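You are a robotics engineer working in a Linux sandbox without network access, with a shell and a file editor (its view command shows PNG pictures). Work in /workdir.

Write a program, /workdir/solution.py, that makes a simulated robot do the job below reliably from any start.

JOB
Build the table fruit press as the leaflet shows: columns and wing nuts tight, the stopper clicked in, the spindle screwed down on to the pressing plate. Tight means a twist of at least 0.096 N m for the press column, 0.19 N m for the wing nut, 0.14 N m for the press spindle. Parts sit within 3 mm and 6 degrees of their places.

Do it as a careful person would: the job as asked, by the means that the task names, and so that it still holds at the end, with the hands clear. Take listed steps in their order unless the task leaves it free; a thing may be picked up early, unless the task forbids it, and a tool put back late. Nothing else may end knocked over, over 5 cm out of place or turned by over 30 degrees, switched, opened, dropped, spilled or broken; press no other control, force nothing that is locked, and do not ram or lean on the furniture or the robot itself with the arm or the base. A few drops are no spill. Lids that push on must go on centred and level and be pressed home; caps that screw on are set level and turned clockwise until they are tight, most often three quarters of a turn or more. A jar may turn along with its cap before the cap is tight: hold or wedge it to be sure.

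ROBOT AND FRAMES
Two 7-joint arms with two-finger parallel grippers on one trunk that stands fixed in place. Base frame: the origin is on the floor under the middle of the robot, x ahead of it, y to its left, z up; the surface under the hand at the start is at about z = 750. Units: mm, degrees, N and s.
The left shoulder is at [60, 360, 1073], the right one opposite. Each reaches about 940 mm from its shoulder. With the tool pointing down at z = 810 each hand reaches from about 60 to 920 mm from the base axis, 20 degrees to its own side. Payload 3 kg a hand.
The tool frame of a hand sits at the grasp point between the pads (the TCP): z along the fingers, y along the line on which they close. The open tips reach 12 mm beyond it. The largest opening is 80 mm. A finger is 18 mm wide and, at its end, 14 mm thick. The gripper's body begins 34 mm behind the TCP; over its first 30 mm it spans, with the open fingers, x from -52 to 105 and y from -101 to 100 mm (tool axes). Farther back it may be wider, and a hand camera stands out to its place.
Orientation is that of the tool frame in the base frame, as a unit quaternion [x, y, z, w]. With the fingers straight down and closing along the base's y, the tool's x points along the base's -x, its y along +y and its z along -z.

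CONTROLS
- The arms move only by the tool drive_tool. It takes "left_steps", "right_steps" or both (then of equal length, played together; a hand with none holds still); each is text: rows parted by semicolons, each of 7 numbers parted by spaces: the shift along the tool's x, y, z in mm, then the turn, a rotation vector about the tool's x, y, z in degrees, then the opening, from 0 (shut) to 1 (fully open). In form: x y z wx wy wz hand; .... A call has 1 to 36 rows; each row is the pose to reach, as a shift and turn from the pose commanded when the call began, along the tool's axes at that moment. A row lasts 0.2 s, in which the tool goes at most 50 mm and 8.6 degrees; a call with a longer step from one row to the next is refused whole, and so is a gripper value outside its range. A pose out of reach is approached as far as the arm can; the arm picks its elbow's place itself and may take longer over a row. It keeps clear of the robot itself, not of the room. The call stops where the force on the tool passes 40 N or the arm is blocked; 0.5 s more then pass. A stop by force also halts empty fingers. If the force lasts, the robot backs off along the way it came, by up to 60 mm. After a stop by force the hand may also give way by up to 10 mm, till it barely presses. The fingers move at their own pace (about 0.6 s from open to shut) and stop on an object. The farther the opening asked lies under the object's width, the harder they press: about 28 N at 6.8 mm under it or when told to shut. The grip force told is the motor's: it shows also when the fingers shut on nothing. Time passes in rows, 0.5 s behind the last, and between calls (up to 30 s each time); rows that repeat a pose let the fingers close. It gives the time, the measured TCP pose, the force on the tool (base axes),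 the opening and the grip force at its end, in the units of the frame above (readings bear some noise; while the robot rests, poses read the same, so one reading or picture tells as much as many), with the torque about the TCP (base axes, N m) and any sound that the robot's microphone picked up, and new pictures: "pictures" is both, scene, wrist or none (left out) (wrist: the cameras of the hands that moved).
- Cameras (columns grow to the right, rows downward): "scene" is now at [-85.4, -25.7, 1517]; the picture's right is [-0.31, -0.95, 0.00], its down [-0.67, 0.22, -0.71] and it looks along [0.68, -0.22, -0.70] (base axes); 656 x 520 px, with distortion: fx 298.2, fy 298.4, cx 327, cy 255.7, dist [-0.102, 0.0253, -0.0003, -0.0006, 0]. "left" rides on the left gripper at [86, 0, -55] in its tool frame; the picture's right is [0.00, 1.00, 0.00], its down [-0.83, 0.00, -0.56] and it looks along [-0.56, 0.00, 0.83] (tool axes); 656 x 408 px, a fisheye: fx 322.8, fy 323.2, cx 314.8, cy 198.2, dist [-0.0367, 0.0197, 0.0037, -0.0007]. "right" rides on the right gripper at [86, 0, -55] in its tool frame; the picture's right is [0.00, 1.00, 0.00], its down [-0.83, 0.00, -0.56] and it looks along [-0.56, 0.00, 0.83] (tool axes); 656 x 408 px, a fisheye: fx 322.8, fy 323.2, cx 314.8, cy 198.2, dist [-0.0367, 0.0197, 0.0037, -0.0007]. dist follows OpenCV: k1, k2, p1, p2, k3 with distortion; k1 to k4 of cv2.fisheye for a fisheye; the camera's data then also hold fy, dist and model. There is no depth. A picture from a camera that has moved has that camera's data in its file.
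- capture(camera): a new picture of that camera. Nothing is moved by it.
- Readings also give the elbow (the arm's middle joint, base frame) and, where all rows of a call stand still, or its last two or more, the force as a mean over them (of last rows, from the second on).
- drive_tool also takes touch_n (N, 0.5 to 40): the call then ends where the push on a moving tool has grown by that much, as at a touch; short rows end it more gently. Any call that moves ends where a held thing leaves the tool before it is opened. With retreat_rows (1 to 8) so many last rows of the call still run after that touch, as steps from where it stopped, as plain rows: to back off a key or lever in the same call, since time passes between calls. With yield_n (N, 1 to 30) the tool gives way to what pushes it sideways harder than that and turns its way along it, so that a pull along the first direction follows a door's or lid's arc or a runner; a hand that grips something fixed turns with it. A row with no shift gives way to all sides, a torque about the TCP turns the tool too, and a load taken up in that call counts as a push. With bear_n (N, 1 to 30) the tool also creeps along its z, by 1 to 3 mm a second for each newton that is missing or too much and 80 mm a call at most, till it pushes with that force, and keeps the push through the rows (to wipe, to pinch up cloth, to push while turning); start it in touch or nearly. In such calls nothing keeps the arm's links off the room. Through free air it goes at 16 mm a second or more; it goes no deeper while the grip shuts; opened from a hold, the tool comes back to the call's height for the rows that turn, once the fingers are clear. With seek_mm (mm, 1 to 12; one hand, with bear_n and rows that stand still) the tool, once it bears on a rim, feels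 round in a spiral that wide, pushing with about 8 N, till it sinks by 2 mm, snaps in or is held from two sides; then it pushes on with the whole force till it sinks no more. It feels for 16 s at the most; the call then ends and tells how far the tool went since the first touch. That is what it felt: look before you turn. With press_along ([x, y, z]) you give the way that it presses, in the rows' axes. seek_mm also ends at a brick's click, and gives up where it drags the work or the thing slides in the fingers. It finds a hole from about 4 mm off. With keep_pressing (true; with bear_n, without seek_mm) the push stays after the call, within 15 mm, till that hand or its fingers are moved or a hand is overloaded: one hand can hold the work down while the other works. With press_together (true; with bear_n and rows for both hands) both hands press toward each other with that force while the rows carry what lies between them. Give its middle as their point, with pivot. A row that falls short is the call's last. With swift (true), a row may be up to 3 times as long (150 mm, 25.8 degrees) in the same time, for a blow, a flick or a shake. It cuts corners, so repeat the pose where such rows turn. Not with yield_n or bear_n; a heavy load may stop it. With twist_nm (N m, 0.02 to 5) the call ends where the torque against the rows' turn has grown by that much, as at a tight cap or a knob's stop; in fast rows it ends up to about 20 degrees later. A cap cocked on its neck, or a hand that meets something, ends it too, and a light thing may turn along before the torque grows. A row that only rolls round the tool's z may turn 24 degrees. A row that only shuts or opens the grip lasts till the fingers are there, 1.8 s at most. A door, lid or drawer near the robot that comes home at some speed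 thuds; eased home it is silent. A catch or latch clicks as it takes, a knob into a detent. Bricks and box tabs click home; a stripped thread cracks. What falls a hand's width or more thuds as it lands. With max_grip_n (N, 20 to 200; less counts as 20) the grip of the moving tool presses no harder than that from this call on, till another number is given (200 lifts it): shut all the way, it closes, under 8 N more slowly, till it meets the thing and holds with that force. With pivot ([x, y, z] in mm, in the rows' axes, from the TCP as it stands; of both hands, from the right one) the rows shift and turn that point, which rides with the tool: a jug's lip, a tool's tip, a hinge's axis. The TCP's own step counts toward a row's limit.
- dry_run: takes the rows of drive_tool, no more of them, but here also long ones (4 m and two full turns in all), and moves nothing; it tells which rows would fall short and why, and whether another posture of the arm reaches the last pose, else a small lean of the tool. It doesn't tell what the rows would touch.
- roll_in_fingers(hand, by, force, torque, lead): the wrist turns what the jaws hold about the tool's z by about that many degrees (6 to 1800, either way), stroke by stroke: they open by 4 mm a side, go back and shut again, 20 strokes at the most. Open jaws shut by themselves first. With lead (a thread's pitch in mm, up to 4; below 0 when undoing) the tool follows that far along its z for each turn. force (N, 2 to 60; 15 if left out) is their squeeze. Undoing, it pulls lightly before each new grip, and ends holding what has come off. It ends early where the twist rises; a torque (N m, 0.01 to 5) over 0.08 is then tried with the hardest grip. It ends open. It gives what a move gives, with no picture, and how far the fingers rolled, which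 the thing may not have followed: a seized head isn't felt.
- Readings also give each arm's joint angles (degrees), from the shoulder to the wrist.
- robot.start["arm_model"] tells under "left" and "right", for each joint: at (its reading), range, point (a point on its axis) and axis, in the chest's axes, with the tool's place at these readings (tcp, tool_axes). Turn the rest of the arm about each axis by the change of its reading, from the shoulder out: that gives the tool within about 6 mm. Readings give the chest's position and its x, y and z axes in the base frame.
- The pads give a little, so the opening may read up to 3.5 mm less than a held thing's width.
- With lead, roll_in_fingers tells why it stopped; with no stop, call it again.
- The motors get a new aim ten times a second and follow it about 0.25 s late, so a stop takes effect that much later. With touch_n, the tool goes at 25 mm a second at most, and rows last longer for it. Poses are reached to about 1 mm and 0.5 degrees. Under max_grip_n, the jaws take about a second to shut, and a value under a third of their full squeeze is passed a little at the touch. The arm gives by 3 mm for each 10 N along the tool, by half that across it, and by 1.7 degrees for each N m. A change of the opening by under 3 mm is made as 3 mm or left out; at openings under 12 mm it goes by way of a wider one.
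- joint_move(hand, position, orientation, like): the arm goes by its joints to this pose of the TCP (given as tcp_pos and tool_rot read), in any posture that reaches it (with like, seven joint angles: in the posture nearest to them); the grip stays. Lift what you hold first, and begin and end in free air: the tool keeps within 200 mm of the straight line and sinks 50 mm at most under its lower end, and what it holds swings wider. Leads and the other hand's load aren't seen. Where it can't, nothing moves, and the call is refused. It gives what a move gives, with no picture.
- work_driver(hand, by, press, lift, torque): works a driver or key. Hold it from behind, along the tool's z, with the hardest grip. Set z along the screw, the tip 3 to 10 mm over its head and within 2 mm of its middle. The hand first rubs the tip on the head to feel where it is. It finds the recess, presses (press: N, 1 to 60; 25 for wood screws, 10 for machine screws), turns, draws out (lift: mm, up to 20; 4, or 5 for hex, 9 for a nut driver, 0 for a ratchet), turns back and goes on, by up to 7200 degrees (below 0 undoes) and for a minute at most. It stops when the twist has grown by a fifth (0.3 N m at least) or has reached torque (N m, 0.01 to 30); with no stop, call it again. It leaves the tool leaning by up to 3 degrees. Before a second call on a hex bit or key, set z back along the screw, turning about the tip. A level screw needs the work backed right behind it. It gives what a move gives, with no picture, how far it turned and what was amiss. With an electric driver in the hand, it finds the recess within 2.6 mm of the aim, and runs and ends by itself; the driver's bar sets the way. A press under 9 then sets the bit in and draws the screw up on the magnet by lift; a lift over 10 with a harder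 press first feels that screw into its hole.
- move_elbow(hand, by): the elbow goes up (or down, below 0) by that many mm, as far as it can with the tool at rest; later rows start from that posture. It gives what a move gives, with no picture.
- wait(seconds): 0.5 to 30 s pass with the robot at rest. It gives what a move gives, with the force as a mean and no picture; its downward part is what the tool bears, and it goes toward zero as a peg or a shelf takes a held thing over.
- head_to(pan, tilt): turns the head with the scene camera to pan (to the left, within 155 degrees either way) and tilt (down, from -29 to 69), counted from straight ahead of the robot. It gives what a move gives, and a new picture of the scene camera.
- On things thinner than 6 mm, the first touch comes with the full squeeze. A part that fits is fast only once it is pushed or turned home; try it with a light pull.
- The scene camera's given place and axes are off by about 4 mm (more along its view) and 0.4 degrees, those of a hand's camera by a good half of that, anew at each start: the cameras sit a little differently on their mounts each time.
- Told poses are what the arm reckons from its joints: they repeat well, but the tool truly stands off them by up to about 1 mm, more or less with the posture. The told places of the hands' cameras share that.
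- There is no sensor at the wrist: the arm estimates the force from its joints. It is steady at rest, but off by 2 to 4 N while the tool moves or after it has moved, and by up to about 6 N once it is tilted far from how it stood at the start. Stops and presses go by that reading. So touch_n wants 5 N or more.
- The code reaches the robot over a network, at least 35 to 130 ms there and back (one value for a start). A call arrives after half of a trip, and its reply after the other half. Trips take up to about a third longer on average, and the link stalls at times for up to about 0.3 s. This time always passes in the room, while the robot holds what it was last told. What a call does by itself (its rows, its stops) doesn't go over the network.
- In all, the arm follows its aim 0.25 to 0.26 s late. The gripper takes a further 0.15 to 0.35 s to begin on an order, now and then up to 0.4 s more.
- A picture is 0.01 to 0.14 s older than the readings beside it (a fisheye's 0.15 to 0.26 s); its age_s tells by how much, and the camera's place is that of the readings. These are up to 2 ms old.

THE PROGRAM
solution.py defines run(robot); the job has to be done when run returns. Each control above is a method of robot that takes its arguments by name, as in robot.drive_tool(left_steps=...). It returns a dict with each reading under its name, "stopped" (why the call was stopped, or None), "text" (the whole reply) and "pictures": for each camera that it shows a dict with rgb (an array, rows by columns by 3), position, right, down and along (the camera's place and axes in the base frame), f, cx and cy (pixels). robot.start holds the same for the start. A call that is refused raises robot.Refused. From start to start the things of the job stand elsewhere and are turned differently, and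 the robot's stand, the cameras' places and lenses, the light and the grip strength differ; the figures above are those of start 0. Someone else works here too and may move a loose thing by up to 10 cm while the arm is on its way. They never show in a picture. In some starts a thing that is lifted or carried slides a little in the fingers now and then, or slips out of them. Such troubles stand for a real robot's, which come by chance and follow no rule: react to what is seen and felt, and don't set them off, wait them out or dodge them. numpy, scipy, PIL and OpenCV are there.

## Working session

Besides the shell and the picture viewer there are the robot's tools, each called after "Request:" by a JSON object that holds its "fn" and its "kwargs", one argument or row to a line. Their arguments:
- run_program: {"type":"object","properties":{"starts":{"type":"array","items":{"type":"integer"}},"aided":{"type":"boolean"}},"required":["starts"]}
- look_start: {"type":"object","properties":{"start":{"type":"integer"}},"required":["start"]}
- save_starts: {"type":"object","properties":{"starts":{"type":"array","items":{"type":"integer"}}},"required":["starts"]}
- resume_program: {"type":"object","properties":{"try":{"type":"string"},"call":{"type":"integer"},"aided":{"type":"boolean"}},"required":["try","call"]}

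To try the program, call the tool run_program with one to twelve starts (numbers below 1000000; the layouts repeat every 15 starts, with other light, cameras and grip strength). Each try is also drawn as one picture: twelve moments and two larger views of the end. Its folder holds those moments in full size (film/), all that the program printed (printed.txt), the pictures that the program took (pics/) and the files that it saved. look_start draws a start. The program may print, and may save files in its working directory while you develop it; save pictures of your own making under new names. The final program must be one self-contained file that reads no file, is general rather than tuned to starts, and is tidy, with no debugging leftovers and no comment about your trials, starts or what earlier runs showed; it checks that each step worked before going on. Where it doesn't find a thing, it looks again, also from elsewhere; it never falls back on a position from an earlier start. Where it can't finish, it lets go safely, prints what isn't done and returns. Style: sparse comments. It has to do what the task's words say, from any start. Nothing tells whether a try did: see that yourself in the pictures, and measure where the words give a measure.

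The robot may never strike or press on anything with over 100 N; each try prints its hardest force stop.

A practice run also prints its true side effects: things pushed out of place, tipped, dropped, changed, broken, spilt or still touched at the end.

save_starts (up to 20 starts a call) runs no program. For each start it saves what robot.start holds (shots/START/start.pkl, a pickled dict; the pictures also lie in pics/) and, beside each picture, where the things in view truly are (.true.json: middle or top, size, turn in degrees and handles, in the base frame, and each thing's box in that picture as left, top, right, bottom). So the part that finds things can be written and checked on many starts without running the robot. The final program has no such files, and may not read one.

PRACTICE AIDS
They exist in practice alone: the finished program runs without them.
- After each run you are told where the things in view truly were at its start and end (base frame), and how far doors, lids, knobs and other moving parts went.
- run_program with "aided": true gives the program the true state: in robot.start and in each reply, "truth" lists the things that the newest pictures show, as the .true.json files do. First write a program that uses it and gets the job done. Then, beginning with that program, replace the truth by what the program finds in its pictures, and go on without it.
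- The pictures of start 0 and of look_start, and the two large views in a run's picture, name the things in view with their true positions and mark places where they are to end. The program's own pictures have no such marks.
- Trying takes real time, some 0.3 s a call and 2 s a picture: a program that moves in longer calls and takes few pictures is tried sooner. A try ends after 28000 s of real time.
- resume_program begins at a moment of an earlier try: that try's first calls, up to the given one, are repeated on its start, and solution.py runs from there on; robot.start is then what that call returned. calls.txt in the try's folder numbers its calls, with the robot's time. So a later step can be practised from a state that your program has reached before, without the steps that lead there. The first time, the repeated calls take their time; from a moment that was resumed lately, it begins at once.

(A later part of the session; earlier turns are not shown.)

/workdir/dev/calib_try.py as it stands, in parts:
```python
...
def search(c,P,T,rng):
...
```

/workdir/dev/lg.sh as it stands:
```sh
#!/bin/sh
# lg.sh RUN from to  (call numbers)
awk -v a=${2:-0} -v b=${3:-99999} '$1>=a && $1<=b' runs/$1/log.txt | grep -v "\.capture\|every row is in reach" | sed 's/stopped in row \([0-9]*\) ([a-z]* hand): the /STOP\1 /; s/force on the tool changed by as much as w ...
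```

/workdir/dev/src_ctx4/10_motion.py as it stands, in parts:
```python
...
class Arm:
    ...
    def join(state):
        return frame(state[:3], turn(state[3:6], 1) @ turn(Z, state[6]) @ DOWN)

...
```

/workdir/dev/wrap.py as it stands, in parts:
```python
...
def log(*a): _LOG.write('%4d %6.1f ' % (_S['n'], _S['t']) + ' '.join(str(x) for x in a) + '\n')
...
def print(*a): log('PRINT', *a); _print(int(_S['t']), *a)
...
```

Request:
{"fn": "run_program", "kwargs": {
  "starts": [165,31,18,34,35,21,37,24,40,41,42,43],
  "aided": true
}}

```text
start 165: the program ran to its end; ended at 1102 s after 748 calls; force stops 0; side effects: none; picture: runs/015_start165/film.png
truly, at the start (base frame, mm): basket slat middle [552.0, 162.0, 808.0], turned 0.0 degrees; basket slat middle [552.0, 116.0, 808.0], turned 0.0 degrees; basket slat middle [552.0, 70.0, 808.0], turned 0.0 degrees; basket slat middle [552.0, 24.0, 808.0], turned 0.0 degrees; basket slat middle [552.0, -22.0, 808.0], turned 0.0 degrees; basket slat middle [608.0, 162.0, 808.0], turned 0.0 degrees; basket slat middle [608.0, 116.0, 808.0], turned 0.0 degrees; basket slat middle [608.0, 70.0, 808.0], turned 0.0 degrees; basket slat middle [608.0, 24.0, 808.0], turned 0.0 degrees; basket slat middle [608.0, -22.0, 808.0], turned 0.0 degrees; basket hoop middle [763.0, 124.0, 771.0], turned -133.0 degrees; pressing plate middle [792.0, -420.0, 811.0], turned -8.0 degrees; cross bar middle [780.0, -210.0, 783.0], turned -90.0 degrees; drain stopper middle [513.0, -365.0, 770.0], turned -148.0 degrees; press column middle [615.0, -400.0, 825.0], turned -90.0 degrees; press column middle [680.0, -400.0, 825.0], turned -90.0 degrees
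truly, at the end (base frame, mm): basket slat middle [679.0, -211.0, 828.0], turned 0.0 degrees; basket slat middle [589.0, -241.0, 828.0], turned 36.0 degrees; basket slat middle [670.0, -182.0, 828.0], turned 36.0 degrees; basket slat middle [645.0, -259.0, 828.0], turned -72.0 degrees; basket slat middle [614.0, -259.0, 828.0], turned -108.0 degrees; basket slat middle [580.0, -211.0, 828.0], turned 0.0 degrees; basket slat middle [589.0, -182.0, 828.0], turned -36.0 degrees; basket slat middle [645.0, -164.0, 828.0], turned -108.0 degrees; basket slat middle [670.0, -240.0, 828.0], turned -36.0 degrees; basket slat middle [614.0, -164.0, 828.0], turned 108.0 degrees; basket hoop middle [630.0, -212.0, 864.0], turned -90.0 degrees; pressing plate middle [631.0, -212.0, 835.0], turned 15.0 degrees; cross bar middle [630.0, -212.0, 907.0], turned -90.0 degrees; drain stopper middle [559.0, -211.0, 799.0], turned 15.0 degrees; press column middle [630.0, -316.0, 862.0], turned -90.0 degrees; press column middle [629.0, -106.0, 862.0], turned -75.0 degrees
solution.py:152: RuntimeWarning: invalid value encountered in arcsin
  bend = np.degrees(np.arcsin(dot(z, sloping(slope + np.radians(78)))))
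1101 The press is built.

start 31: the program ran to its end; ended at 1108 s after 523 calls; force stops 0; side effects: none; picture: runs/015_start31/film.png
truly, at the start (base frame, mm): basket slat middle [552.0, 312.0, 808.0], turned 0.0 degrees; basket slat middle [552.0, 266.0, 808.0], turned 0.0 degrees; basket slat middle [552.0, 220.0, 808.0], turned 0.0 degrees; basket slat middle [552.0, 174.0, 808.0], turned 0.0 degrees; basket slat middle [552.0, 128.0, 808.0], turned 0.0 degrees; basket slat middle [608.0, 312.0, 808.0], turned 0.0 degrees; basket slat middle [608.0, 266.0, 808.0], turned 0.0 degrees; basket slat middle [608.0, 220.0, 808.0], turned 0.0 degrees; basket slat middle [608.0, 174.0, 808.0], turned 0.0 degrees; basket slat middle [608.0, 128.0, 808.0], turned 0.0 degrees; basket hoop middle [816.0, 263.0, 771.0], turned -120.0 degrees; pressing plate middle [699.0, -492.0, 807.0], turned 157.0 degrees; cross bar middle [780.0, -60.0, 783.0], turned -90.0 degrees; drain stopper middle [802.0, -231.0, 770.0], turned -19.0 degrees; press column middle [615.0, -250.0, 825.0], turned -90.0 degrees; press column middle [680.0, -250.0, 825.0], turned -90.0 degrees
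truly, at the end (base frame, mm): basket slat middle [552.0, 313.0, 808.0], turned 0.0 degrees; basket slat middle [552.0, 267.0, 808.0], turned 0.0 degrees; basket slat middle [552.0, 221.0, 808.0], turned 0.0 degrees; basket slat middle [552.0, 175.0, 808.0], turned 0.0 degrees; basket slat middle [552.0, 129.0, 808.0], turned 0.0 degrees; basket slat middle [608.0, 313.0, 808.0], turned 0.0 degrees; basket slat middle [608.0, 267.0, 808.0], turned 0.0 degrees; basket slat middle [608.0, 221.0, 808.0], turned 0.0 degrees; basket slat middle [608.0, 175.0, 808.0], turned 0.0 degrees; basket slat middle [608.0, 129.0, 808.0], turned 0.0 degrees; basket hoop middle [816.0, 264.0, 771.0], turned -120.0 degrees; pressing plate middle [699.0, -494.0, 807.0], turned 156.0 degrees; cross bar middle [780.0, -59.0, 783.0], turned -90.0 degrees; drain stopper middle [559.0, -58.0, 799.0], turned 165.0 degrees; press column middle [629.0, -163.0, 862.0], turned -76.0 degrees; press column middle [680.0, -249.0, 825.0], turned -90.0 degrees
278 column: it does not get tight
343 column: it does not get tight
416 column: it does not get tight
506 column: it does not get tight
588 column: it does not get tight
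651 column: it does not get tight
728 column: it does not get tight
797 column: it does not get tight
860 column: it does not get tight
930 column: it does not get tight
1014 column: it does not get tight
1102 column: it does not get tight
1104 Stopped: the column could not be mounted
1107 Not done: column, column, slat, slat, slat, slat, slat, slat, slat, slat, slat, slat, hoop, plate, bar, nut, nut, spindle

start 18: the program ran to its end; ended at 1135 s after 775 calls; force stops 0; side effects: none; picture: runs/015_start18/film.png
truly, at the start (base frame, mm): basket slat middle [552.0, 212.0, 808.0], turned 0.0 degrees; basket slat middle [552.0, 166.0, 808.0], turned 0.0 degrees; basket slat middle [552.0, 120.0, 808.0], turned 0.0 degrees; basket slat middle [552.0, 74.0, 808.0], turned 0.0 degrees; basket slat middle [552.0, 28.0, 808.0], turned 0.0 degrees; basket slat middle [608.0, 212.0, 808.0], turned 0.0 degrees; basket slat middle [608.0, 166.0, 808.0], turned 0.0 degrees; basket slat middle [608.0, 120.0, 808.0], turned 0.0 degrees; basket slat middle [608.0, 74.0, 808.0], turned 0.0 degrees; basket slat middle [608.0, 28.0, 808.0], turned 0.0 degrees; basket hoop middle [792.0, 123.0, 771.0], turned 2.0 degrees; pressing plate middle [747.0, -505.0, 811.0], turned -152.0 degrees; cross bar middle [780.0, -160.0, 783.0], turned -90.0 degrees; drain stopper middle [806.0, -318.0, 770.0], turned 50.0 degrees; press column middle [615.0, -350.0, 825.0], turned -90.0 degrees; press column middle [680.0, -350.0, 825.0], turned -90.0 degrees
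truly, at the end (base frame, mm): basket slat middle [589.0, -190.0, 828.0], turned 36.0 degrees; basket slat middle [589.0, -131.0, 828.0], turned -35.0 degrees; basket slat middle [670.0, -130.0, 828.0], turned 36.0 degrees; basket slat middle [670.0, -189.0, 828.0], turned -36.0 degrees; basket slat middle [645.0, -207.0, 828.0], turned 108.0 degrees; basket slat middle [580.0, -160.0, 828.0], turned 0.0 degrees; basket slat middle [645.0, -112.0, 828.0], turned 72.0 degrees; basket slat middle [679.0, -159.0, 828.0], turned 0.0 degrees; basket slat middle [614.0, -207.0, 828.0], turned 73.0 degrees; basket slat middle [614.0, -112.0, 828.0], turned 109.0 degrees; basket hoop middle [630.0, -160.0, 864.0], turned 90.0 degrees; pressing plate middle [630.0, -160.0, 835.0], turned -126.0 degrees; cross bar middle [630.0, -161.0, 907.0], turned -90.0 degrees; drain stopper middle [559.0, -160.0, 799.0], turned -18.0 degrees; press column middle [629.0, -55.0, 862.0], turned -59.0 degrees; press column middle [630.0, -265.0, 862.0], turned -74.0 degrees
947 spindle: the fingers met something
1074 spindle: the hand was stopped while it went back
1134 The press is built.

start 34: the program ran to its end; ended at 623 s after 356 calls; force stops 0; side effects: none; picture: runs/015_start34/film.png
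truly, at the start (base frame, mm): basket slat middle [552.0, 162.0, 808.0], turned 0.0 degrees; basket slat middle [552.0, 116.0, 808.0], turned 0.0 degrees; basket slat middle [552.0, 70.0, 808.0], turned 0.0 degrees; basket slat middle [552.0, 24.0, 808.0], turned 0.0 degrees; basket slat middle [552.0, -22.0, 808.0], turned 0.0 degrees; basket slat middle [608.0, 162.0, 808.0], turned 0.0 degrees; basket slat middle [608.0, 116.0, 808.0], turned 0.0 degrees; basket slat middle [608.0, 70.0, 808.0], turned 0.0 degrees; basket slat middle [608.0, 24.0, 808.0], turned 0.0 degrees; basket slat middle [608.0, -22.0, 808.0], turned 0.0 degrees; basket hoop middle [802.0, 166.0, 769.0], turned -39.0 degrees; pressing plate middle [720.0, -584.0, 811.0], turned 60.0 degrees; cross bar middle [780.0, -210.0, 783.0], turned -90.0 degrees; drain stopper middle [512.0, -139.0, 770.0], turned -137.0 degrees; press column middle [615.0, -400.0, 825.0], turned -90.0 degrees; press column middle [680.0, -400.0, 825.0], turned -90.0 degrees
truly, at the end (base frame, mm): basket slat middle [552.0, 162.0, 808.0], turned 0.0 degrees; basket slat middle [552.0, 116.0, 808.0], turned 0.0 degrees; basket slat middle [552.0, 70.0, 808.0], turned 0.0 degrees; basket slat middle [552.0, 24.0, 808.0], turned 0.0 degrees; basket slat middle [552.0, -22.0, 808.0], turned 0.0 degrees; basket slat middle [608.0, 162.0, 808.0], turned 0.0 degrees; basket slat middle [608.0, 116.0, 808.0], turned 0.0 degrees; basket slat middle [608.0, 70.0, 808.0], turned 0.0 degrees; basket slat middle [608.0, 24.0, 808.0], turned 0.0 degrees; basket slat middle [608.0, -22.0, 808.0], turned 0.0 degrees; basket hoop middle [802.0, 166.0, 769.0], turned -39.0 degrees; pressing plate middle [720.0, -584.0,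 811.0], turned 60.0 degrees; cross bar middle [780.0, -210.0, 783.0], turned -90.0 degrees; drain stopper middle [555.0, -208.0, 803.0], turned -150.0 degrees; press column middle [615.0, -400.0, 825.0], turned -90.0 degrees; press column middle [680.0, -400.0, 825.0], turned -90.0 degrees
160 stopper: it does not sit right
399 stopper: it is not to be found
622 ^^^^^^^^^^^^^^^^^^^^^^^^^^^^^^^^^^^^^^^^^^^^^^^^^^^
  File "solution.py", line 1881, in w
    def w(kind, views, things, *a): r = _locate(kind, views, things, *a); _ev(_caller(), kind.shape, views, things, None, r[1], r[0]); return r
                                        ~~~~~~~^^^^^^^^^^^^^^^^^^^^^^^^^
  File "solution.py", line 981, in locate
    if not len(heat) or heat.max() < 0.004 or best[0] > kind.least + 0.09:
           ~~~^^^^^^
TypeError: object of type 'numpy.float64' has no len()

start 35: the program ran to its end; ended at 1119 s after 761 calls; force stops 1, the hardest at 40 N; side effects: none; picture: runs/015_start35/film.png
truly, at the start (base frame, mm): basket slat middle [652.0, 212.0, 808.0], turned 0.0 degrees; basket slat middle [652.0, 166.0, 808.0], turned 0.0 degrees; basket slat middle [652.0, 120.0, 808.0], turned 0.0 degrees; basket slat middle [652.0, 74.0, 808.0], turned 0.0 degrees; basket slat middle [652.0, 28.0, 808.0], turned 0.0 degrees; basket slat middle [708.0, 212.0, 808.0], turned 0.0 degrees; basket slat middle [708.0, 166.0, 808.0], turned 0.0 degrees; basket slat middle [708.0, 120.0, 808.0], turned 0.0 degrees; basket slat middle [708.0, 74.0, 808.0], turned 0.0 degrees; basket slat middle [708.0, 28.0, 808.0], turned 0.0 degrees; basket hoop middle [827.0, 233.0, 771.0], turned 142.0 degrees; pressing plate middle [911.0, -512.0, 811.0], turned -164.0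 degrees; cross bar middle [880.0, -160.0, 783.0], turned -90.0 degrees; drain stopper middle [751.0, -529.0, 770.0], turned -110.0 degrees; press column middle [715.0, -350.0, 825.0], turned -90.0 degrees; press column middle [780.0, -350.0, 825.0], turned -90.0 degrees
truly, at the end (base frame, mm): basket slat middle [689.0, -189.0, 828.0], turned 36.0 degrees; basket slat middle [779.0, -160.0, 828.0], turned 0.0 degrees; basket slat middle [770.0, -130.0, 828.0], turned 36.0 degrees; basket slat middle [714.0, -207.0, 828.0], turned 72.0 degrees; basket slat middle [769.0, -189.0, 828.0], turned -36.0 degrees; basket slat middle [679.0, -159.0, 828.0], turned 0.0 degrees; basket slat middle [714.0, -112.0, 828.0], turned 108.0 degrees; basket slat middle [689.0, -130.0, 828.0], turned -36.0 degrees; basket slat middle [744.0, -207.0, 828.0], turned -72.0 degrees; basket slat middle [745.0, -112.0, 828.0], turned -108.0 degrees; basket hoop middle [729.0, -159.0, 864.0], turned 91.0 degrees; pressing plate middle [729.0, -159.0, 835.0], turned 108.0 degrees; cross bar middle [728.0, -159.0, 907.0], turned -90.0 degrees; drain stopper middle [658.0, -159.0, 799.0], turned 118.0 degrees; press column middle [729.0, -54.0, 862.0], turned -60.0 degrees; press column middle [729.0, -264.0, 862.0], turned -75.0 degrees
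330 slat: it is no longer where it was
949 spindle: the fingers met something
1118 Not done: slat

start 21: the program ran to its end; ended at 1172 s after 734 calls; force stops 0; side effects: none; picture: runs/015_start21/film.png
truly, at the start (base frame, mm): basket slat middle [552.0, 262.0, 808.0], turned 0.0 degrees; basket slat middle [552.0, 216.0, 808.0], turned 0.0 degrees; basket slat middle [552.0, 170.0, 808.0], turned 0.0 degrees; basket slat middle [552.0, 124.0, 808.0], turned 0.0 degrees; basket slat middle [552.0, 78.0, 808.0], turned 0.0 degrees; basket slat middle [608.0, 262.0, 808.0], turned 0.0 degrees; basket slat middle [608.0, 216.0, 808.0], turned 0.0 degrees; basket slat middle [608.0, 170.0, 808.0], turned 0.0 degrees; basket slat middle [608.0, 124.0, 808.0], turned 0.0 degrees; basket slat middle [608.0, 78.0, 808.0], turned 0.0 degrees; basket hoop middle [782.0, 284.0, 769.0], turned 29.0 degrees; pressing plate middle [798.0, -396.0, 811.0], turned 123.0 degrees; cross bar middle [780.0, -110.0, 783.0], turned -90.0 degrees; drain stopper middle [767.0, -589.0, 758.0], turned 132.0 degrees; press column middle [615.0, -300.0, 825.0], turned -90.0 degrees; press column middle [680.0, -300.0, 825.0], turned -90.0 degrees
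truly, at the end (base frame, mm): basket slat middle [681.0, -111.0, 828.0], turned 0.0 degrees; basket slat middle [591.0, -141.0, 828.0], turned 36.0 degrees; basket slat middle [671.0, -82.0, 828.0], turned 36.0 degrees; basket slat middle [646.0, -159.0, 828.0], turned -72.0 degrees; basket slat middle [615.0, -63.0, 828.0], turned -72.0 degrees; basket slat middle [581.0, -111.0, 828.0], turned 0.0 degrees; basket slat middle [590.0, -82.0, 828.0], turned 144.0 degrees; basket slat middle [646.0, -63.0, 828.0], turned 72.0 degrees; basket slat middle [671.0, -140.0, 828.0], turned -36.0 degrees; basket slat middle [615.0, -159.0, 828.0], turned 72.0 degrees; basket hoop middle [632.0, -111.0, 864.0], turned 90.0 degrees; pressing plate middle [632.0, -111.0, 835.0], turned 135.0 degrees; cross bar middle [632.0, -112.0, 907.0], turned -90.0 degrees; drain stopper middle [560.0, -111.0, 799.0], turned -46.0 degrees; press column middle [631.0, -216.0, 862.0], turned -75.0 degrees; press column middle [631.0, -6.0, 862.0], turned -78.0 degrees
262 column: it does not get tight
solution.py:152: RuntimeWarning: invalid value encountered in arcsin
  bend = np.degrees(np.arcsin(dot(z, sloping(slope + np.radians(78)))))
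1046 spindle: it is no longer where it was
1171 Not done: slat

start 37: the program ran to its end; ended at 1404 s after 939 calls; force stops 0; side effects: tp bar is still touched; picture: runs/015_start37/film.png
truly, at the start (base frame, mm): basket slat middle [552.0, 312.0, 808.0], turned 0.0 degrees; basket slat middle [552.0, 266.0, 808.0], turned 0.0 degrees; basket slat middle [552.0, 220.0, 808.0], turned 0.0 degrees; basket slat middle [552.0, 174.0, 808.0], turned 0.0 degrees; basket slat middle [552.0, 128.0, 808.0], turned 0.0 degrees; basket slat middle [608.0, 312.0, 808.0], turned 0.0 degrees; basket slat middle [608.0, 266.0, 808.0], turned 0.0 degrees; basket slat middle [608.0, 220.0, 808.0], turned 0.0 degrees; basket slat middle [608.0, 174.0, 808.0], turned 0.0 degrees; basket slat middle [608.0, 128.0, 808.0], turned 0.0 degrees; basket hoop middle [737.0, 219.0, 771.0], turned -44.0 degrees; pressing plate middle [723.0, -430.0, 811.0], turned -177.0 degrees; cross bar middle [780.0, -60.0, 783.0], turned -90.0 degrees; drain stopper middle [722.0, -283.0, 770.0], turned -7.0 degrees; press column middle [615.0, -250.0, 825.0], turned -90.0 degrees; press column middle [680.0, -250.0, 825.0], turned -90.0 degrees
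truly, at the end (base frame, mm): basket slat middle [679.0, -60.0, 828.0], turned 0.0 degrees; basket slat middle [669.0, -89.0, 828.0], turned -36.0 degrees; basket slat middle [670.0, -30.0, 828.0], turned 36.0 degrees; basket slat middle [645.0, -107.0, 828.0], turned 108.0 degrees; basket slat middle [645.0, -12.0, 828.0], turned 72.0 degrees; basket slat middle [580.0, -60.0, 828.0], turned 0.0 degrees; basket slat middle [589.0, -89.0, 828.0], turned 36.0 degrees; basket slat middle [589.0, -30.0, 828.0], turned 144.0 degrees; basket slat middle [614.0, -12.0, 828.0], turned 108.0 degrees; basket slat middle [614.0, -107.0, 828.0], turned 72.0 degrees; basket hoop middle [629.0, -60.0, 864.0], turned 90.0 degrees; pressing plate middle [629.0, -59.0, 835.0], turned -157.0 degrees; cross bar middle [630.0, -60.0, 907.0], turned -90.0 degrees; drain stopper middle [558.0, -59.0, 799.0], turned 15.0 degrees; press column middle [629.0, -165.0, 862.0], turned -76.0 degrees; press column middle [630.0, 45.0, 862.0], turned -90.0 degrees
151 column: it left the fingers
436 column: it does not get tight
534 column: it does not get tight
823 hoop: it left the fingers
872 plate: it left the fingers
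900 plate: the fingers met something
1321 spindle: the right arm did not get there
1333 spindle: the right arm did not get there
1345 spindle: the right arm did not get there
1356 spindle: the right arm did not get there
1368 spindle: the right arm did not get there
1380 spindle: the right arm did not get there
1392 spindle: the right arm did not get there
1404 spindle: the right arm did not get there
1404 time cap

start 24: the program ran to its end; ended at 833 s after 614 calls; force stops 0; side effects: none; picture: runs/015_start24/film.png
truly, at the start (base frame, mm): basket slat middle [552.0, 212.0, 808.0], turned 0.0 degrees; basket slat middle [552.0, 166.0, 808.0], turned 0.0 degrees; basket slat middle [552.0, 120.0, 808.0], turned 0.0 degrees; basket slat middle [552.0, 74.0, 808.0], turned 0.0 degrees; basket slat middle [552.0, 28.0, 808.0], turned 0.0 degrees; basket slat middle [608.0, 212.0, 808.0], turned 0.0 degrees; basket slat middle [608.0, 166.0, 808.0], turned 0.0 degrees; basket slat middle [608.0, 120.0, 808.0], turned 0.0 degrees; basket slat middle [608.0, 74.0, 808.0], turned 0.0 degrees; basket slat middle [608.0, 28.0, 808.0], turned 0.0 degrees; basket hoop middle [690.0, 173.0, 771.0], turned 1.0 degrees; pressing plate middle [650.0, -592.0, 807.0], turned 13.0 degrees; cross bar middle [780.0, -160.0, 783.0], turned -90.0 degrees; drain stopper middle [510.0, -454.0, 770.0], turned -146.0 degrees; press column middle [615.0, -350.0, 825.0], turned -90.0 degrees; press column middle [680.0, -350.0, 825.0], turned -90.0 degrees
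truly, at the end (base frame, mm): basket slat middle [680.0, -159.0, 828.0], turned 0.0 degrees; basket slat middle [670.0, -129.0, 828.0], turned 36.0 degrees; basket slat middle [645.0, -112.0, 828.0], turned -108.0 degrees; basket slat middle [645.0, -207.0, 828.0], turned -72.0 degrees; basket slat middle [614.0, -206.0, 828.0], turned 72.0 degrees; basket slat middle [579.0, -159.0, 828.0], turned 0.0 degrees; basket slat middle [589.0, -129.0, 828.0], turned -36.0 degrees; basket slat middle [589.0, -188.0, 828.0], turned -144.0 degrees; basket slat middle [670.0, -188.0, 828.0], turned -36.0 degrees; basket slat middle [614.0, -111.0, 828.0], turned 108.0 degrees; basket hoop middle [630.0, -160.0, 864.0], turned -92.0 degrees; pressing plate middle [630.0, -159.0, 835.0], turned 3.0 degrees; cross bar middle [630.0, -160.0, 907.0], turned -90.0 degrees; drain stopper middle [558.0, -159.0, 799.0], turned 13.0 degrees; press column middle [630.0, -54.0, 862.0], turned -60.0 degrees; press column middle [629.0, -264.0, 862.0], turned -75.0 degrees
230 column: it does not get tight
710 nut: row 5 steps farther than a row can; nothing moved
728 nut: no hand gets at it
738 nut: no hand gets at it
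747 nut: no hand gets at it
757 nut: no hand gets at it
767 nut: no hand gets at it
776 nut: no hand gets at it
785 nut: no hand gets at it
795 nut: no hand gets at it
804 nut: no hand gets at it
814 nut: no hand gets at it
823 nut: no hand gets at it
828 Stopped: the nut could not be mounted
832 Not done: nut, nut, spindle

start 40: the program ran to its end; ended at 1050 s after 734 calls; force stops 1, the hardest at 44 N; side effects: none; picture: runs/015_start40/film.png
truly, at the start (base frame, mm): basket slat middle [552.0, 312.0, 808.0], turned 0.0 degrees; basket slat middle [552.0, 266.0, 808.0], turned 0.0 degrees; basket slat middle [552.0, 220.0, 808.0], turned 0.0 degrees; basket slat middle [552.0, 174.0, 808.0], turned 0.0 degrees; basket slat middle [552.0, 128.0, 808.0], turned 0.0 degrees; basket slat middle [608.0, 312.0, 808.0], turned 0.0 degrees; basket slat middle [608.0, 266.0, 808.0], turned 0.0 degrees; basket slat middle [608.0, 220.0, 808.0], turned 0.0 degrees; basket slat middle [608.0, 174.0, 808.0], turned 0.0 degrees; basket slat middle [608.0, 128.0, 808.0], turned 0.0 degrees; basket hoop middle [756.0, 310.0, 771.0], turned 47.0 degrees; pressing plate middle [777.0, -326.0, 811.0], turned 8.0 degrees; cross bar middle [780.0, -60.0, 783.0], turned -90.0 degrees; drain stopper middle [473.0, -429.0, 758.0], turned -162.0 degrees; press column middle [615.0, -250.0, 825.0], turned -90.0 degrees; press column middle [680.0, -250.0, 825.0], turned -90.0 degrees
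truly, at the end (base frame, mm): basket slat middle [679.0, -60.0, 828.0], turned 0.0 degrees; basket slat middle [670.0, -90.0, 828.0], turned -36.0 degrees; basket slat middle [644.0, -13.0, 828.0], turned 72.0 degrees; basket slat middle [645.0, -108.0, 828.0], turned 108.0 degrees; basket slat middle [669.0, -31.0, 828.0], turned 36.0 degrees; basket slat middle [579.0, -60.0, 828.0], turned 0.0 degrees; basket slat middle [589.0, -90.0, 828.0], turned 36.0 degrees; basket slat middle [588.0, -31.0, 828.0], turned 144.0 degrees; basket slat middle [613.0, -13.0, 828.0], turned -72.0 degrees; basket slat middle [614.0, -108.0, 828.0], turned 72.0 degrees; basket hoop middle [629.0, -60.0, 864.0], turned 91.0 degrees; pressing plate middle [629.0, -60.0, 835.0], turned 24.0 degrees; cross bar middle [629.0, -61.0, 907.0], turned -90.0 degrees; drain stopper middle [558.0, -61.0, 799.0], turned 117.0 degrees; press column middle [629.0, -165.0, 862.0], turned -75.0 degrees; press column middle [629.0, 45.0, 862.0], turned -74.0 degrees
380 slat: it is no longer where it was
427 slat: it is no longer where it was
943 spindle: the hand was stopped while it went back
951 spindle: it does not sit right
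1050 ^^^^^^^^^^^^^^^^^^^^^^^^^^^^^^^^^^^^^^^^^^^^^^^^^^^
  File "solution.py", line 1881, in w
    def w(kind, views, things, *a): r = _locate(kind, views, things, *a); _ev(_caller(), kind.shape, views, things, None, r[1], r[0]); return r
                                        ~~~~~~~^^^^^^^^^^^^^^^^^^^^^^^^^
  File "solution.py", line 981, in locate
    if not len(heat) or heat.max() < 0.004 or best[0] > kind.least + 0.09:
           ~~~^^^^^^
TypeError: object of type 'numpy.float64' has no len()

start 41: the program ran to its end; ended at 1099 s after 738 calls; force stops 0; side effects: none; picture: runs/015_start41/film.png
truly, at the start (base frame, mm): basket slat middle [552.0, 262.0, 808.0], turned 0.0 degrees; basket slat middle [552.0, 216.0, 808.0], turned 0.0 degrees; basket slat middle [552.0, 170.0, 808.0], turned 0.0 degrees; basket slat middle [552.0, 124.0, 808.0], turned 0.0 degrees; basket slat middle [552.0, 78.0, 808.0], turned 0.0 degrees; basket slat middle [608.0, 262.0, 808.0], turned 0.0 degrees; basket slat middle [608.0, 216.0, 808.0], turned 0.0 degrees; basket slat middle [608.0, 170.0, 808.0], turned 0.0 degrees; basket slat middle [608.0, 124.0, 808.0], turned 0.0 degrees; basket slat middle [608.0, 78.0, 808.0], turned 0.0 degrees; basket hoop middle [825.0, 237.0, 771.0], turned -124.0 degrees; pressing plate middle [723.0, -419.0, 811.0], turned -151.0 degrees; cross bar middle [780.0, -110.0, 783.0], turned -90.0 degrees; drain stopper middle [587.0, -544.0, 758.0], turned -58.0 degrees; press column middle [615.0, -300.0, 825.0], turned -90.0 degrees; press column middle [680.0, -300.0, 825.0], turned -90.0 degrees
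truly, at the end (base frame, mm): basket slat middle [589.0, -139.0, 828.0], turned 36.0 degrees; basket slat middle [589.0, -81.0, 828.0], turned 144.0 degrees; basket slat middle [669.0, -140.0, 828.0], turned -36.0 degrees; basket slat middle [614.0, -63.0, 828.0], turned -72.0 degrees; basket slat middle [644.0, -158.0, 828.0], turned -72.0 degrees; basket slat middle [579.0, -110.0, 828.0], turned -1.0 degrees; basket slat middle [679.0, -110.0, 828.0], turned 0.0 degrees; basket slat middle [645.0, -63.0, 828.0], turned 72.0 degrees; basket slat middle [613.0, -158.0, 828.0], turned -108.0 degrees; basket slat middle [669.0, -81.0, 828.0], turned -144.0 degrees; basket hoop middle [630.0, -111.0, 864.0], turned -90.0 degrees; pressing plate middle [629.0, -109.0, 835.0], turned -135.0 degrees; cross bar middle [629.0, -111.0, 907.0], turned -90.0 degrees; drain stopper middle [558.0, -110.0, 799.0], turned 19.0 degrees; press column middle [629.0, -215.0, 862.0], turned -75.0 degrees; press column middle [629.0, -5.0, 862.0], turned -75.0 degrees
272 column: it does not get tight
solution.py:152: RuntimeWarning: invalid value encountered in arcsin
  bend = np.degrees(np.arcsin(dot(z, sloping(slope + np.radians(78)))))
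1098 Not done: column

start 42: the program ran to its end; ended at 1387 s after 895 calls; force stops 0; side effects: tp spindle is still touched; picture: runs/015_start42/film.png
truly, at the start (base frame, mm): basket slat middle [552.0, 312.0, 808.0], turned 0.0 degrees; basket slat middle [552.0, 266.0, 808.0], turned 0.0 degrees; basket slat middle [552.0, 220.0, 808.0], turned 0.0 degrees; basket slat middle [552.0, 174.0, 808.0], turned 0.0 degrees; basket slat middle [552.0, 128.0, 808.0], turned 0.0 degrees; basket slat middle [608.0, 312.0, 808.0], turned 0.0 degrees; basket slat middle [608.0, 266.0, 808.0], turned 0.0 degrees; basket slat middle [608.0, 220.0, 808.0], turned 0.0 degrees; basket slat middle [608.0, 174.0, 808.0], turned 0.0 degrees; basket slat middle [608.0, 128.0, 808.0], turned 0.0 degrees; basket hoop middle [752.0, 245.0, 771.0], turned 78.0 degrees; pressing plate middle [793.0, -280.0, 811.0], turned -74.0 degrees; cross bar middle [780.0, -60.0, 783.0], turned -90.0 degrees; drain stopper middle [825.0, -50.0, 767.0], turned 14.0 degrees; press column middle [615.0, -250.0, 825.0], turned -90.0 degrees; press column middle [680.0, -250.0, 825.0], turned -90.0 degrees
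truly, at the end (base frame, mm): basket slat middle [681.0, -60.0, 828.0], turned 0.0 degrees; basket slat middle [672.0, -90.0, 828.0], turned -36.0 degrees; basket slat middle [672.0, -31.0, 828.0], turned 36.0 degrees; basket slat middle [616.0, -108.0, 828.0], turned 72.0 degrees; basket slat middle [646.0, -13.0, 828.0], turned 72.0 degrees; basket slat middle [581.0, -60.0, 828.0], turned 0.0 degrees; basket slat middle [591.0, -89.0, 828.0], turned 36.0 degrees; basket slat middle [591.0, -31.0, 828.0], turned 144.0 degrees; basket slat middle [647.0, -108.0, 828.0], turned -72.0 degrees; basket slat middle [616.0, -13.0, 828.0], turned 108.0 degrees; basket hoop middle [631.0, -60.0, 864.0], turned 89.0 degrees; pressing plate middle [631.0, -60.0, 835.0], turned -31.0 degrees; cross bar middle [632.0, -61.0, 907.0], turned -90.0 degrees; drain stopper middle [560.0, -60.0, 799.0], turned 14.0 degrees; press column middle [631.0, -165.0, 862.0], turned -75.0 degrees; press column middle [631.0, 45.0, 862.0], turned -75.0 degrees
281 column: it does not get tight
383 column: it does not get tight
480 column: it does not get tight
932 plate: it left the fingers
1016 plate: it left the fingers
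solution.py:152: RuntimeWarning: invalid value encountered in arcsin
  bend = np.degrees(np.arcsin(dot(z, sloping(slope + np.radians(78)))))
1386 spindle: row 1 steps farther than a row can; nothing moved
1386 Stopped: row 1 steps farther than a row can; nothing moved
1386 Not parked: row 1 steps farther than a row can; nothing moved
1386 Not done: spindle

start 43: the program ran to its end; ended at 400 s after 249 calls; force stops 1, the hardest at 41 N; side effects: none; picture: runs/015_start43/film.png
truly, at the start (base frame, mm): basket slat middle [602.0, 362.0, 808.0], turned 0.0 degrees; basket slat middle [602.0, 316.0, 808.0], turned 0.0 degrees; basket slat middle [602.0, 270.0, 808.0], turned 0.0 degrees; basket slat middle [602.0, 224.0, 808.0], turned 0.0 degrees; basket slat middle [602.0, 178.0, 808.0], turned 0.0 degrees; basket slat middle [658.0, 362.0, 808.0], turned 0.0 degrees; basket slat middle [658.0, 316.0, 808.0], turned 0.0 degrees; basket slat middle [658.0, 270.0, 808.0], turned 0.0 degrees; basket slat middle [658.0, 224.0, 808.0], turned 0.0 degrees; basket slat middle [658.0, 178.0, 808.0], turned 0.0 degrees; basket hoop middle [838.0, 385.0, 768.0], turned -88.0 degrees; pressing plate middle [658.0, -410.0, 811.0], turned 10.0 degrees; cross bar middle [830.0, -10.0, 783.0], turned -90.0 degrees; drain stopper middle [516.0, 66.0, 758.0], turned 159.0 degrees; press column middle [665.0, -200.0, 825.0], turned -90.0 degrees; press column middle [730.0, -200.0, 825.0], turned -90.0 degrees
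truly, at the end (base frame, mm): basket slat middle [602.0, 362.0, 808.0], turned 0.0 degrees; basket slat middle [602.0, 316.0, 808.0], turned 0.0 degrees; basket slat middle [602.0, 270.0, 808.0], turned 0.0 degrees; basket slat middle [602.0, 224.0, 808.0], turned 0.0 degrees; basket slat middle [602.0, 178.0, 808.0], turned 0.0 degrees; basket slat middle [658.0, 362.0, 808.0], turned 0.0 degrees; basket slat middle [658.0, 316.0, 808.0], turned 0.0 degrees; basket slat middle [658.0, 270.0, 808.0], turned 0.0 degrees; basket slat middle [658.0, 224.0, 808.0], turned 0.0 degrees; basket slat middle [658.0, 178.0, 808.0], turned 0.0 degrees; basket hoop middle [838.0, 385.0, 768.0], turned -88.0 degrees; pressing plate middle [658.0, -410.0, 811.0], turned 10.0 degrees; cross bar middle [830.0, -10.0, 783.0], turned -90.0 degrees; drain stopper middle [611.0, -18.0, 794.0], turned -159.0 degrees; press column middle [665.0, -200.0, 825.0], turned -90.0 degrees; press column middle [730.0, -200.0, 825.0], turned -90.0 degrees
130 The stopper was pressed as hard as the arm can, but no click was heard.
135 stopper: it does not sit right
162 stopper: no hand gets at it
199 stopper: no hand gets at it
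399 ^^^^^^^^^^^^^^^^^^^^^^^^^^^^^^^^^^^^^^^^^^^^^^^^^^^
  File "solution.py", line 1881, in w
    def w(kind, views, things, *a): r = _locate(kind, views, things, *a); _ev(_caller(), kind.shape, views, things, None, r[1], r[0]); return r
                                        ~~~~~~~^^^^^^^^^^^^^^^^^^^^^^^^^
  File "solution.py", line 981, in locate
    if not len(heat) or heat.max() < 0.004 or best[0] > kind.least + 0.09:
           ~~~^^^^^^
TypeError: object of type 'numpy.float64' has no len()
```

```bash
cd /workdir; cp -r src src_run015; grep -n "> screw" runs/015_start31/log.txt | head -3; W=150 sh dev/lg.sh 015_start31 0 9999 | awk '/> screw/{c++} c==1' | head -75
```

```text
183: 124  160.1 > screw column
237: 173  280.9 > screw_on column
241: 176  284.3 > screw column
 124 160.1 > screw column
 125 161.8 .r screw/stroke n6 [629.4 -165.9 898.4] L1 Y-76 g15.2 F [-2 -5 -4] T0.07 q [-61, 45, 66] 
 126 163.6 .r screw/fingers n2 [629.4 -166.1 898.4] L1 Y-76 g25.2 F [0 0 -1] T0.07 q [-61, 45, 66] 
 127 166.6 .r screw/wind_back n12 [628.9 -163 899.3] L0 Y204 g25.2 F [-1 1 -0] T0.05 q [-14, 7, -190] 
 128 170.5 .r screw/stroke n15 [628.5 -164.3 898.3] L0 Y-76 g15.2 F [-2 -1 2] T-0.02 q [-61, 45, 66] 
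 129 172.3 .r screw/fingers n2 [628.4 -164.4 898.2] L0 Y-76 g25.2 F [2 1 -1] T0.02 q [-61, 45, 66] 
 130 175.3 .r screw/wind_back n12 [629.3 -162.9 897.5] L0 Y204 g25.2 F [-2 1 2] T0.19 q [-14, 7, -190] 
 131 179.3 .r screw/stroke n15 [628.6 -163.7 896.8] L1 Y-76 g15.2 F [-3 -2 1] T0.06 q [-60, 45, 66] 
 132 180.6 .r screw/fingers n2 [629.7 -163.2 896.9] L0 Y-76 g25.2 F [2 -1 -0] T0.03 q [-60, 45, 66] 
 133 183.6 .r screw/wind_back n12 [629.4 -163.3 897 ] L0 Y204 g25.2 F [1 0 -0] T0.11 q [-14, 7, -190] 
 134 189.0 .r screw/stroke n22 [628.2 -163.2 895.7] L0 Y-69 g15.2 F [-3 0 0] T0.07 q [-59, 44, 60] 
 135 190.2 .r screw/stroke n3 [628.5 -163.1 895.7] L0 Y-76 g15.2 F [-5 1 1] T0.06 q [-60, 45, 66] 
 136 191.9 .r screw/fingers n2 [628.4 -163.1 895.6] L0 Y-76 g25.2 F [0 0 0] T0.06 q [-60, 45, 66] 
 137 194.9 .r screw/wind_back n12 [629.2 -163.3 895.8] L0 Y204 g25.2 F [1 1 -1] T0.13 q [-12, 7, -190] 
 138 201.9 .r screw/stroke n22 [628.5 -163.4 895.3] L0 Y-69 g15.5 F [-5 -2 -0] T0.22 q [-59, 43, 60] 
 139 203.0 .r screw/stroke n3 [628.5 -163.2 895.3] L0 Y-76 g15.5 F [-3 -2 1] T0.16 q [-59, 44, 66] 
 140 204.4 .r screw/fingers n2 [629.5 -163.4 895.6] L0 Y-76 g25.5 F [1 0 0] T0.04 q [-60, 44, 66] 
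 141 207.5 .r screw/wind_back n12 [629.6 -163 895.3] L0 Y204 g25.5 F [2 -1 -0] T0.03 q [-12, 7, -190] 
 142 216.0 .r screw/stroke n22 [628.7 -163.7 895.3] L0 Y-69 g15.2 F [-1 -3 -0] T0.35 q [-59, 43, 60] 
 143 217.2 .r screw/stroke n3 [628.5 -163.1 895.2] L0 Y-76 g15.5 F [-2 -3 -1] T0.18 q [-60, 45, 66] 
 144 218.3 .r screw/fingers n2 [629.6 -163.3 895.2] L0 Y-76 g25.5 F [0 -1 -1] T0.08 q [-60, 45, 66] 
 145 221.3 .r screw/wind_back n12 [629.6 -163.3 894.7] L0 Y205 g25.5 F [1 0 -1] T0.06 q [-13, 7, -190] 
 146 227.9 .r screw/stroke n22 [629 -164.2 895.3] L0 Y-5 g15.2 F [0 1 1] T0.14 q [-48, 33, 2] STOP19 twist
 147 229.0 .r screw/stroke n3 [629 -164.4 895.3] L0 Y-12 g15.5 F [0 2 -0] T0.25 q [-49, 34, 8] 
 148 230.4 .r screw/fingers n2 [629 -164.4 895.3] L0 Y-12 g25.5 F [0 1 -0] T0.05 q [-49, 34, 8] 
 149 232.5 .r screw/stroke n4 [628.9 -164.3 895.3] L0 Y-22 g15.5 F [-1 0 0] T0.03 q [-51, 35, 18] 
 150 233.7 .r screw/stroke n3 [629.2 -164.6 895.3] L0 Y-29 g15.2 F [1 2 -1] T0.10 q [-52, 36, 24] 
 151 234.8 .r screw/fingers n2 [629.2 -164.6 895.3] L0 Y-29 g25.2 F [1 2 -1] T0.04 q [-52, 36, 24] 
 152 237.4 .r screw/stroke n6 [628.8 -164.4 895.4] L1 Y-69 g15.2 F [-2 -3 -0] T0.27 q [-58, 43, 60] 
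 153 238.5 .r screw/stroke n3 [628.7 -164.3 895.4] L0 Y-75 g15.5 F [-3 -2 -0] T0.25 q [-59, 44, 66] 
 154 239.7 .r screw/fingers n2 [629.9 -164.3 895.5] L0 Y-76 g25.5 F [0 -1 -1] T0.06 q [-59, 44, 66] 
 155 242.7 .r screw/wind_back n12 [629.9 -163.5 894 ] L0 Y205 g25.5 F [1 0 1] T0.08 q [-12, 7, -190] 
 156 244.6 .r screw/stroke n4 [630.3 -164.3 894.7] L0 Y194 g15.5 F [5 -2 0] T0.22 q [-14, 8, -181] 
 157 245.8 .r screw/stroke n3 [629.8 -164.6 894.7] L0 Y188 g15.2 F [3 -2 -1] T0.08 q [-15, 8, -174] 
 158 247.2 .r screw/fingers n2 [630.2 -163.6 894.7] L0 Y187 g25.2 F [1 0 -1] T0.04 q [-15, 8, -174] 
 159 254.7 .r screw/stroke n21 [628.7 -163.9 894.8] L0 Y-69 g15.5 F [-4 -2 1] T0.25 q [-58, 43, 60] 
 160 256.0 .r screw/stroke n3 [628.8 -164.1 894.8] L0 Y-76 g15.5 F [-3 -4 -1] T0.27 q [-59, 44, 66] 
 161 257.8 .r screw/fingers n2 [628.7 -164.1 894.8] L0 Y-76 g25.5 F [1 -1 -1] T0.15 q [-59, 44, 66] 
 162 260.8 .r screw/wind_back n12 [629.8 -164 894.4] L0 Y204 g25.5 F [0 0 -0] T0.09 q [-12, 7, -190] 
 163 262.5 .r screw/stroke n4 [629.9 -164.5 894.7] L0 Y194 g15.5 F [3 -2 -2] T0.10 q [-14, 8, -180] 
 164 263.7 .r screw/stroke n3 [630.1 -164.5 894.5] L0 Y187 g15.2 F [2 -4 -2] T0.09 q [-14, 8, -173] 
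 165 264.8 .r screw/fingers n2 [629.6 -163.8 894.2] L0 Y187 g25.2 F [0 -1 -1] T0.05 q [-14, 8, -173] 
 166 272.8 .r screw/stroke n21 [629.1 -164.3 894.5] L0 Y-69 g15.5 F [0 -4 -1] T0.30 q [-58, 43, 60] 
 167 274.0 .r screw/stroke n3 [629.1 -164.2 894.5] L0 Y-76 g15.5 F [-3 -5 0] T0.20 q [-59, 44, 66] 
 168 275.8 .r screw/fingers n2 [629 -164.2 894.5] L0 Y-76 g25.5 F [1 -2 -0] T0.08 q [-59, 44, 66] 
 169 277.1 .r screw/back_off n4 [629.5 -163.9 929.5] L0 Y-76 g25.5 F [0 0 -3] T0.02 q [-62, 40, 68] 
 170 278.5 .r back_off/raise_elbow n1 [629.7 -163.4 929.4] L0 Y-76 g25.5 F [0 0 -3] T0.07 q [-37, 19, 82] 
 170 278.5 PRINT column: it does not get tight
 171 279.5 .r free_hand/fingers n2 [629.6 -163.3 929.2] L0 Y-76 g25.5 F [0 0 -3] T0.08 q [-37, 19, 82] 
 172 280.9 .r free_hand/back_off n4 [629.8 -163.7 964.5] L0 Y-76 g25.5 F [0 -1 -2] T0.12 q [-38, 16, 84] 
 172 280.9 > confirm column
 173 280.9 EV25 inspect COLUMN 0.45 [628.8 -163.7 797 ] t0.6 y-76 d[-0.5 -0.1 0 ] r[0.6 -0.1 -0.4] | est-true [-0.3 -0.3 -1.5] tilt 0
 173 280.9 < confirm True 
```

```bash
cd /workdir/dev; cat > t31.py <<'E'
"""twist readings of every stroke: python3 t31.py GLOB kind"""
import re,sys,glob
for d in sorted(glob.glob('/workdir/runs/'+sys.argv[1])):
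    on=False; out=[]; rec=[]
    for l in open(d+'/log.txt'):
        if '> screw ' in l:
            on=sys.argv[2] in l
            if on: out.append('\n%s:'%d[-3:]); y=None; tot=0; rec=[]
        m=re.search(r'screw/(\w+) n(\d+) .* Y(-?\d+) g([\d.]+) .* T(-?[\d.]+) q',l)
        if on and m:
            w,n,Y,g,T=m.groups(); Y=int(Y); T=float(T)
            if w=='stroke':
                if y is not None: tot+=y-Y
                rec.append((T,'torque' in l))
            if w=='fingers' and rec:
                out.append('%d[%s%s]'%(tot,'*' if rec[0][1] else '',' '.join('%d'%round(100*(t-T)) for t,_ in rec))); rec=[]
            y=Y
    print(' '.join(out[:60]))
E
python3 t31.py '015_*' column | grep -v '^$' | cut -c1-260; grep -h "gripper_force\|grip force" ../runs/015_start31/calls.txt | head -3; head -c 600 ../runs/015_start31/calls.txt
```

```text
165: 0[-5] 280[-2] 561[1] 842[8 -1] 969[*10 21] 986[24 12] 1121[17 15] 1138[8 9] 1401[26 17] 1418[6 8] 1499[*3 14] 1516[10 17] 
165: 0[1] 281[1] 562[-1] 842[-4 1] 1123[35 20] 1140[31 21]
t18: 0[-6] 281[-2] 562[-1] 843[10 -1] 1018[*-16 19] 1035[6 11] 1112[*23 16] 1129[24 13] 
t18: 0[11] 280[2] 561[1] 842[7 -18] 957[*-5 27] 974[17 8] 1015[*-20 15] 1032[11 7] 1122[24 18] 1139[22 34]
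t21: 0[-4] 280[9] 560[7] 840[-10 -11] 1120[24 1] 1400[6 6] 1680[-7 10] 1961[0 5] 2241[-6 15] 
t21: 36[*-10 14] 52[-15 26] 
t21: 0[-6] 281[-13] 562[2] 843[-2 -14] 983[*14 19] 1000[16 1] 1123[-9 16] 1140[13 5] 1403[-23 15] 1420[25 37]
t24: 0[-4] 280[-2] 560[8] 841[10 3] 1122[-19 6] 1402[-21 6] 1682[45 22] 1699[-4 6] 1962[30 5] 2243[32 5] 
t24: 281[6 6] 343[*6 15] 360[-14 15] 
t24: 0[6] 281[6] 561[5] 842[-3 0] 1122[-18 -4] 1403[22 13] 1420[-8 25]
t31: 0[0] 280[-4] 560[3] 840[1 0] 1120[18 12] 1400[27 10] 1617[*9 20] 1634[-1 6] 1680[21 19] 1697[18 4] 1960[10 12] 1977[5 4] 2240[22 12] 
t31: 280[16 17] 297[22 9] 560[19 9] 840[22 12] 1120[21 8] 
t31: 281[31 13] 299[13 7] 562[18 10] 842[15 13] 859[16 4] 1122[15 10] 
t31: 280[28 14] 297[12 4] 560[19 12] 840[25 12] 1026[*10 17] 1043[14 6] 1120[10 13] 1138[13 7] 1401[15 14] 
t31: 280[27 13] 297[20 2] 560[22 13] 577[17 5] 840[19 10] 1120[6 10] 1400[17 8] 
t31: 280[12 12] 560[10 11] 840[8 12] 857[6 -15] 1120[32 16] 
t31: 280[21 9] 494[*6 20] 511[-3 -3] 559[24 14] 576[14 2] 839[26 13] 856[16 8] 1119[25 13]
t35: 0[-6] 281[9] 562[-7] 842[-9 -1] 1074[*3 25] 1091[11 8] 1122[25 4] 1178[*2 24] 1195[-12 11] 1402[13 4] 1433[*5 13] 1449[-9 25] 
t35: 0[-2] 280[-2] 561[-2] 841[9 -4] 984[*16 17] 1001[4 3] 1120[7 1] 1296[*0 20] 1313[7 16]
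t37: 0[1] 280[-1] 560[0] 840[2 0] 1120[16 18] 1137[18 10] 1400[12 16] 1417[8 10] 1680[19 17] 1697[14 12] 1865[*-1 20] 1883[9 0] 1960[25 20] 1977[17 14] 
t37: 0[0] 281[-1] 562[0] 842[-12 -2] 1123[18 20] 1141[21 10] 1187[*-3 26] 1204[18 2] 1403[25 20] 1419[18 7] 1681[25 22] 1699[7 9] 1961[22 19] 1979[23 9] 2242[32 20] 
t37: 67[*6 22] 84[3 10] 281[28 18] 298[3 11] 561[17 20] 579[3 7] 842[21 17] 859[17 12] 1122[17 17] 1139[15 5] 1401[5 20] 
t37: 280[21 17] 297[19 8] 467[*-7 17] 483[10 13]
t40: 136[3] 416[0] 696[1] 977[11 3] 1257[13 10] 1382[*-1 20] 1399[12 13] 
t40: 0[0] 281[1] 562[-10] 843[13 -2] 1044[*3 21] 1061[14 5] 1123[14 15] 1140[17 24]
t41: 0[4] 281[-1] 561[0] 842[-1 11] 1123[15 12] 1141[4 5] 1404[36 12] 1684[35 11] 1863[*9 15] 1880[13 8] 1963[6 7] 2244[35 17] 
t41: 36[*-10 20] 52[7 29] 
t41: 0[-1] 280[28] 561[-16] 841[-2 -1] 1121[23 36]
t42: 0[-7] 280[3] 560[7] 840[5 5] 1083[*-11 22] 1100[12 2] 1380[29 16] 1397[-6 6] 1660[22 16] 1677[4 3] 1940[15 17] 1957[3 5] 2221[21 16] 
t42: 274[*-5 20] 292[19 7] 555[32 20] 572[21 6] 621[*-9 10] 835[24 17] 851[13 6] 897[*7 25] 913[-1 2] 1114[25 20] 1131[7 1] 1394[11 18] 
t42: 280[26 15] 297[8 10] 560[22 13] 577[5 5] 840[16 19] 857[16 8] 1120[25 17] 1137[14 8] 1304[*4 22] 1321[7 7] 1366[*-10 17] 
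t42: 7[25 21] 24[14 8] 287[22 18] 304[21 7] 351[*0 21] 368[12 3] 567[9 19] 584[25 8] 753[*6 14] 769[18 10] 846[13 17] 863[16 9] 912[*-3 17] 929[9 14] 
t42: 0[-3] 280[-4] 561[4] 842[-5 -3] 1042[*-1 24]
1 0.5 s dry_run
2 3.9 s drive_tool
3 4.0 s dry_run
4 6.1 s drive_tool
5 6.2 s capture
6 6.3 s dry_run
7 8.4 s drive_tool
8 8.5 s capture
9 8.6 s dry_run
10 10.6 s drive_tool
11 10.6 s capture
12 10.8 s dry_run
13 14.7 s drive_tool
14 14.8 s capture
15 15.8 s dry_run
16 17.8 s drive_tool
17 17.8 s capture
18 17.9 s dry_run
19 19.5 s drive_tool
20 19.5 s capture
21 19.7 s dry_run
22 21.2 s drive_tool
23 21.3 s capture
24 21.4 s dry_run
25 22.9 s drive_tool
26 23.0 s capture
27 23.1 s dry_run
28 24.7 s drive_tool
29 24.8 s capture
30 24.9 s dry_run
31 26.4 s drive_tool
32 26.5 s capture
33 26.6 s
```

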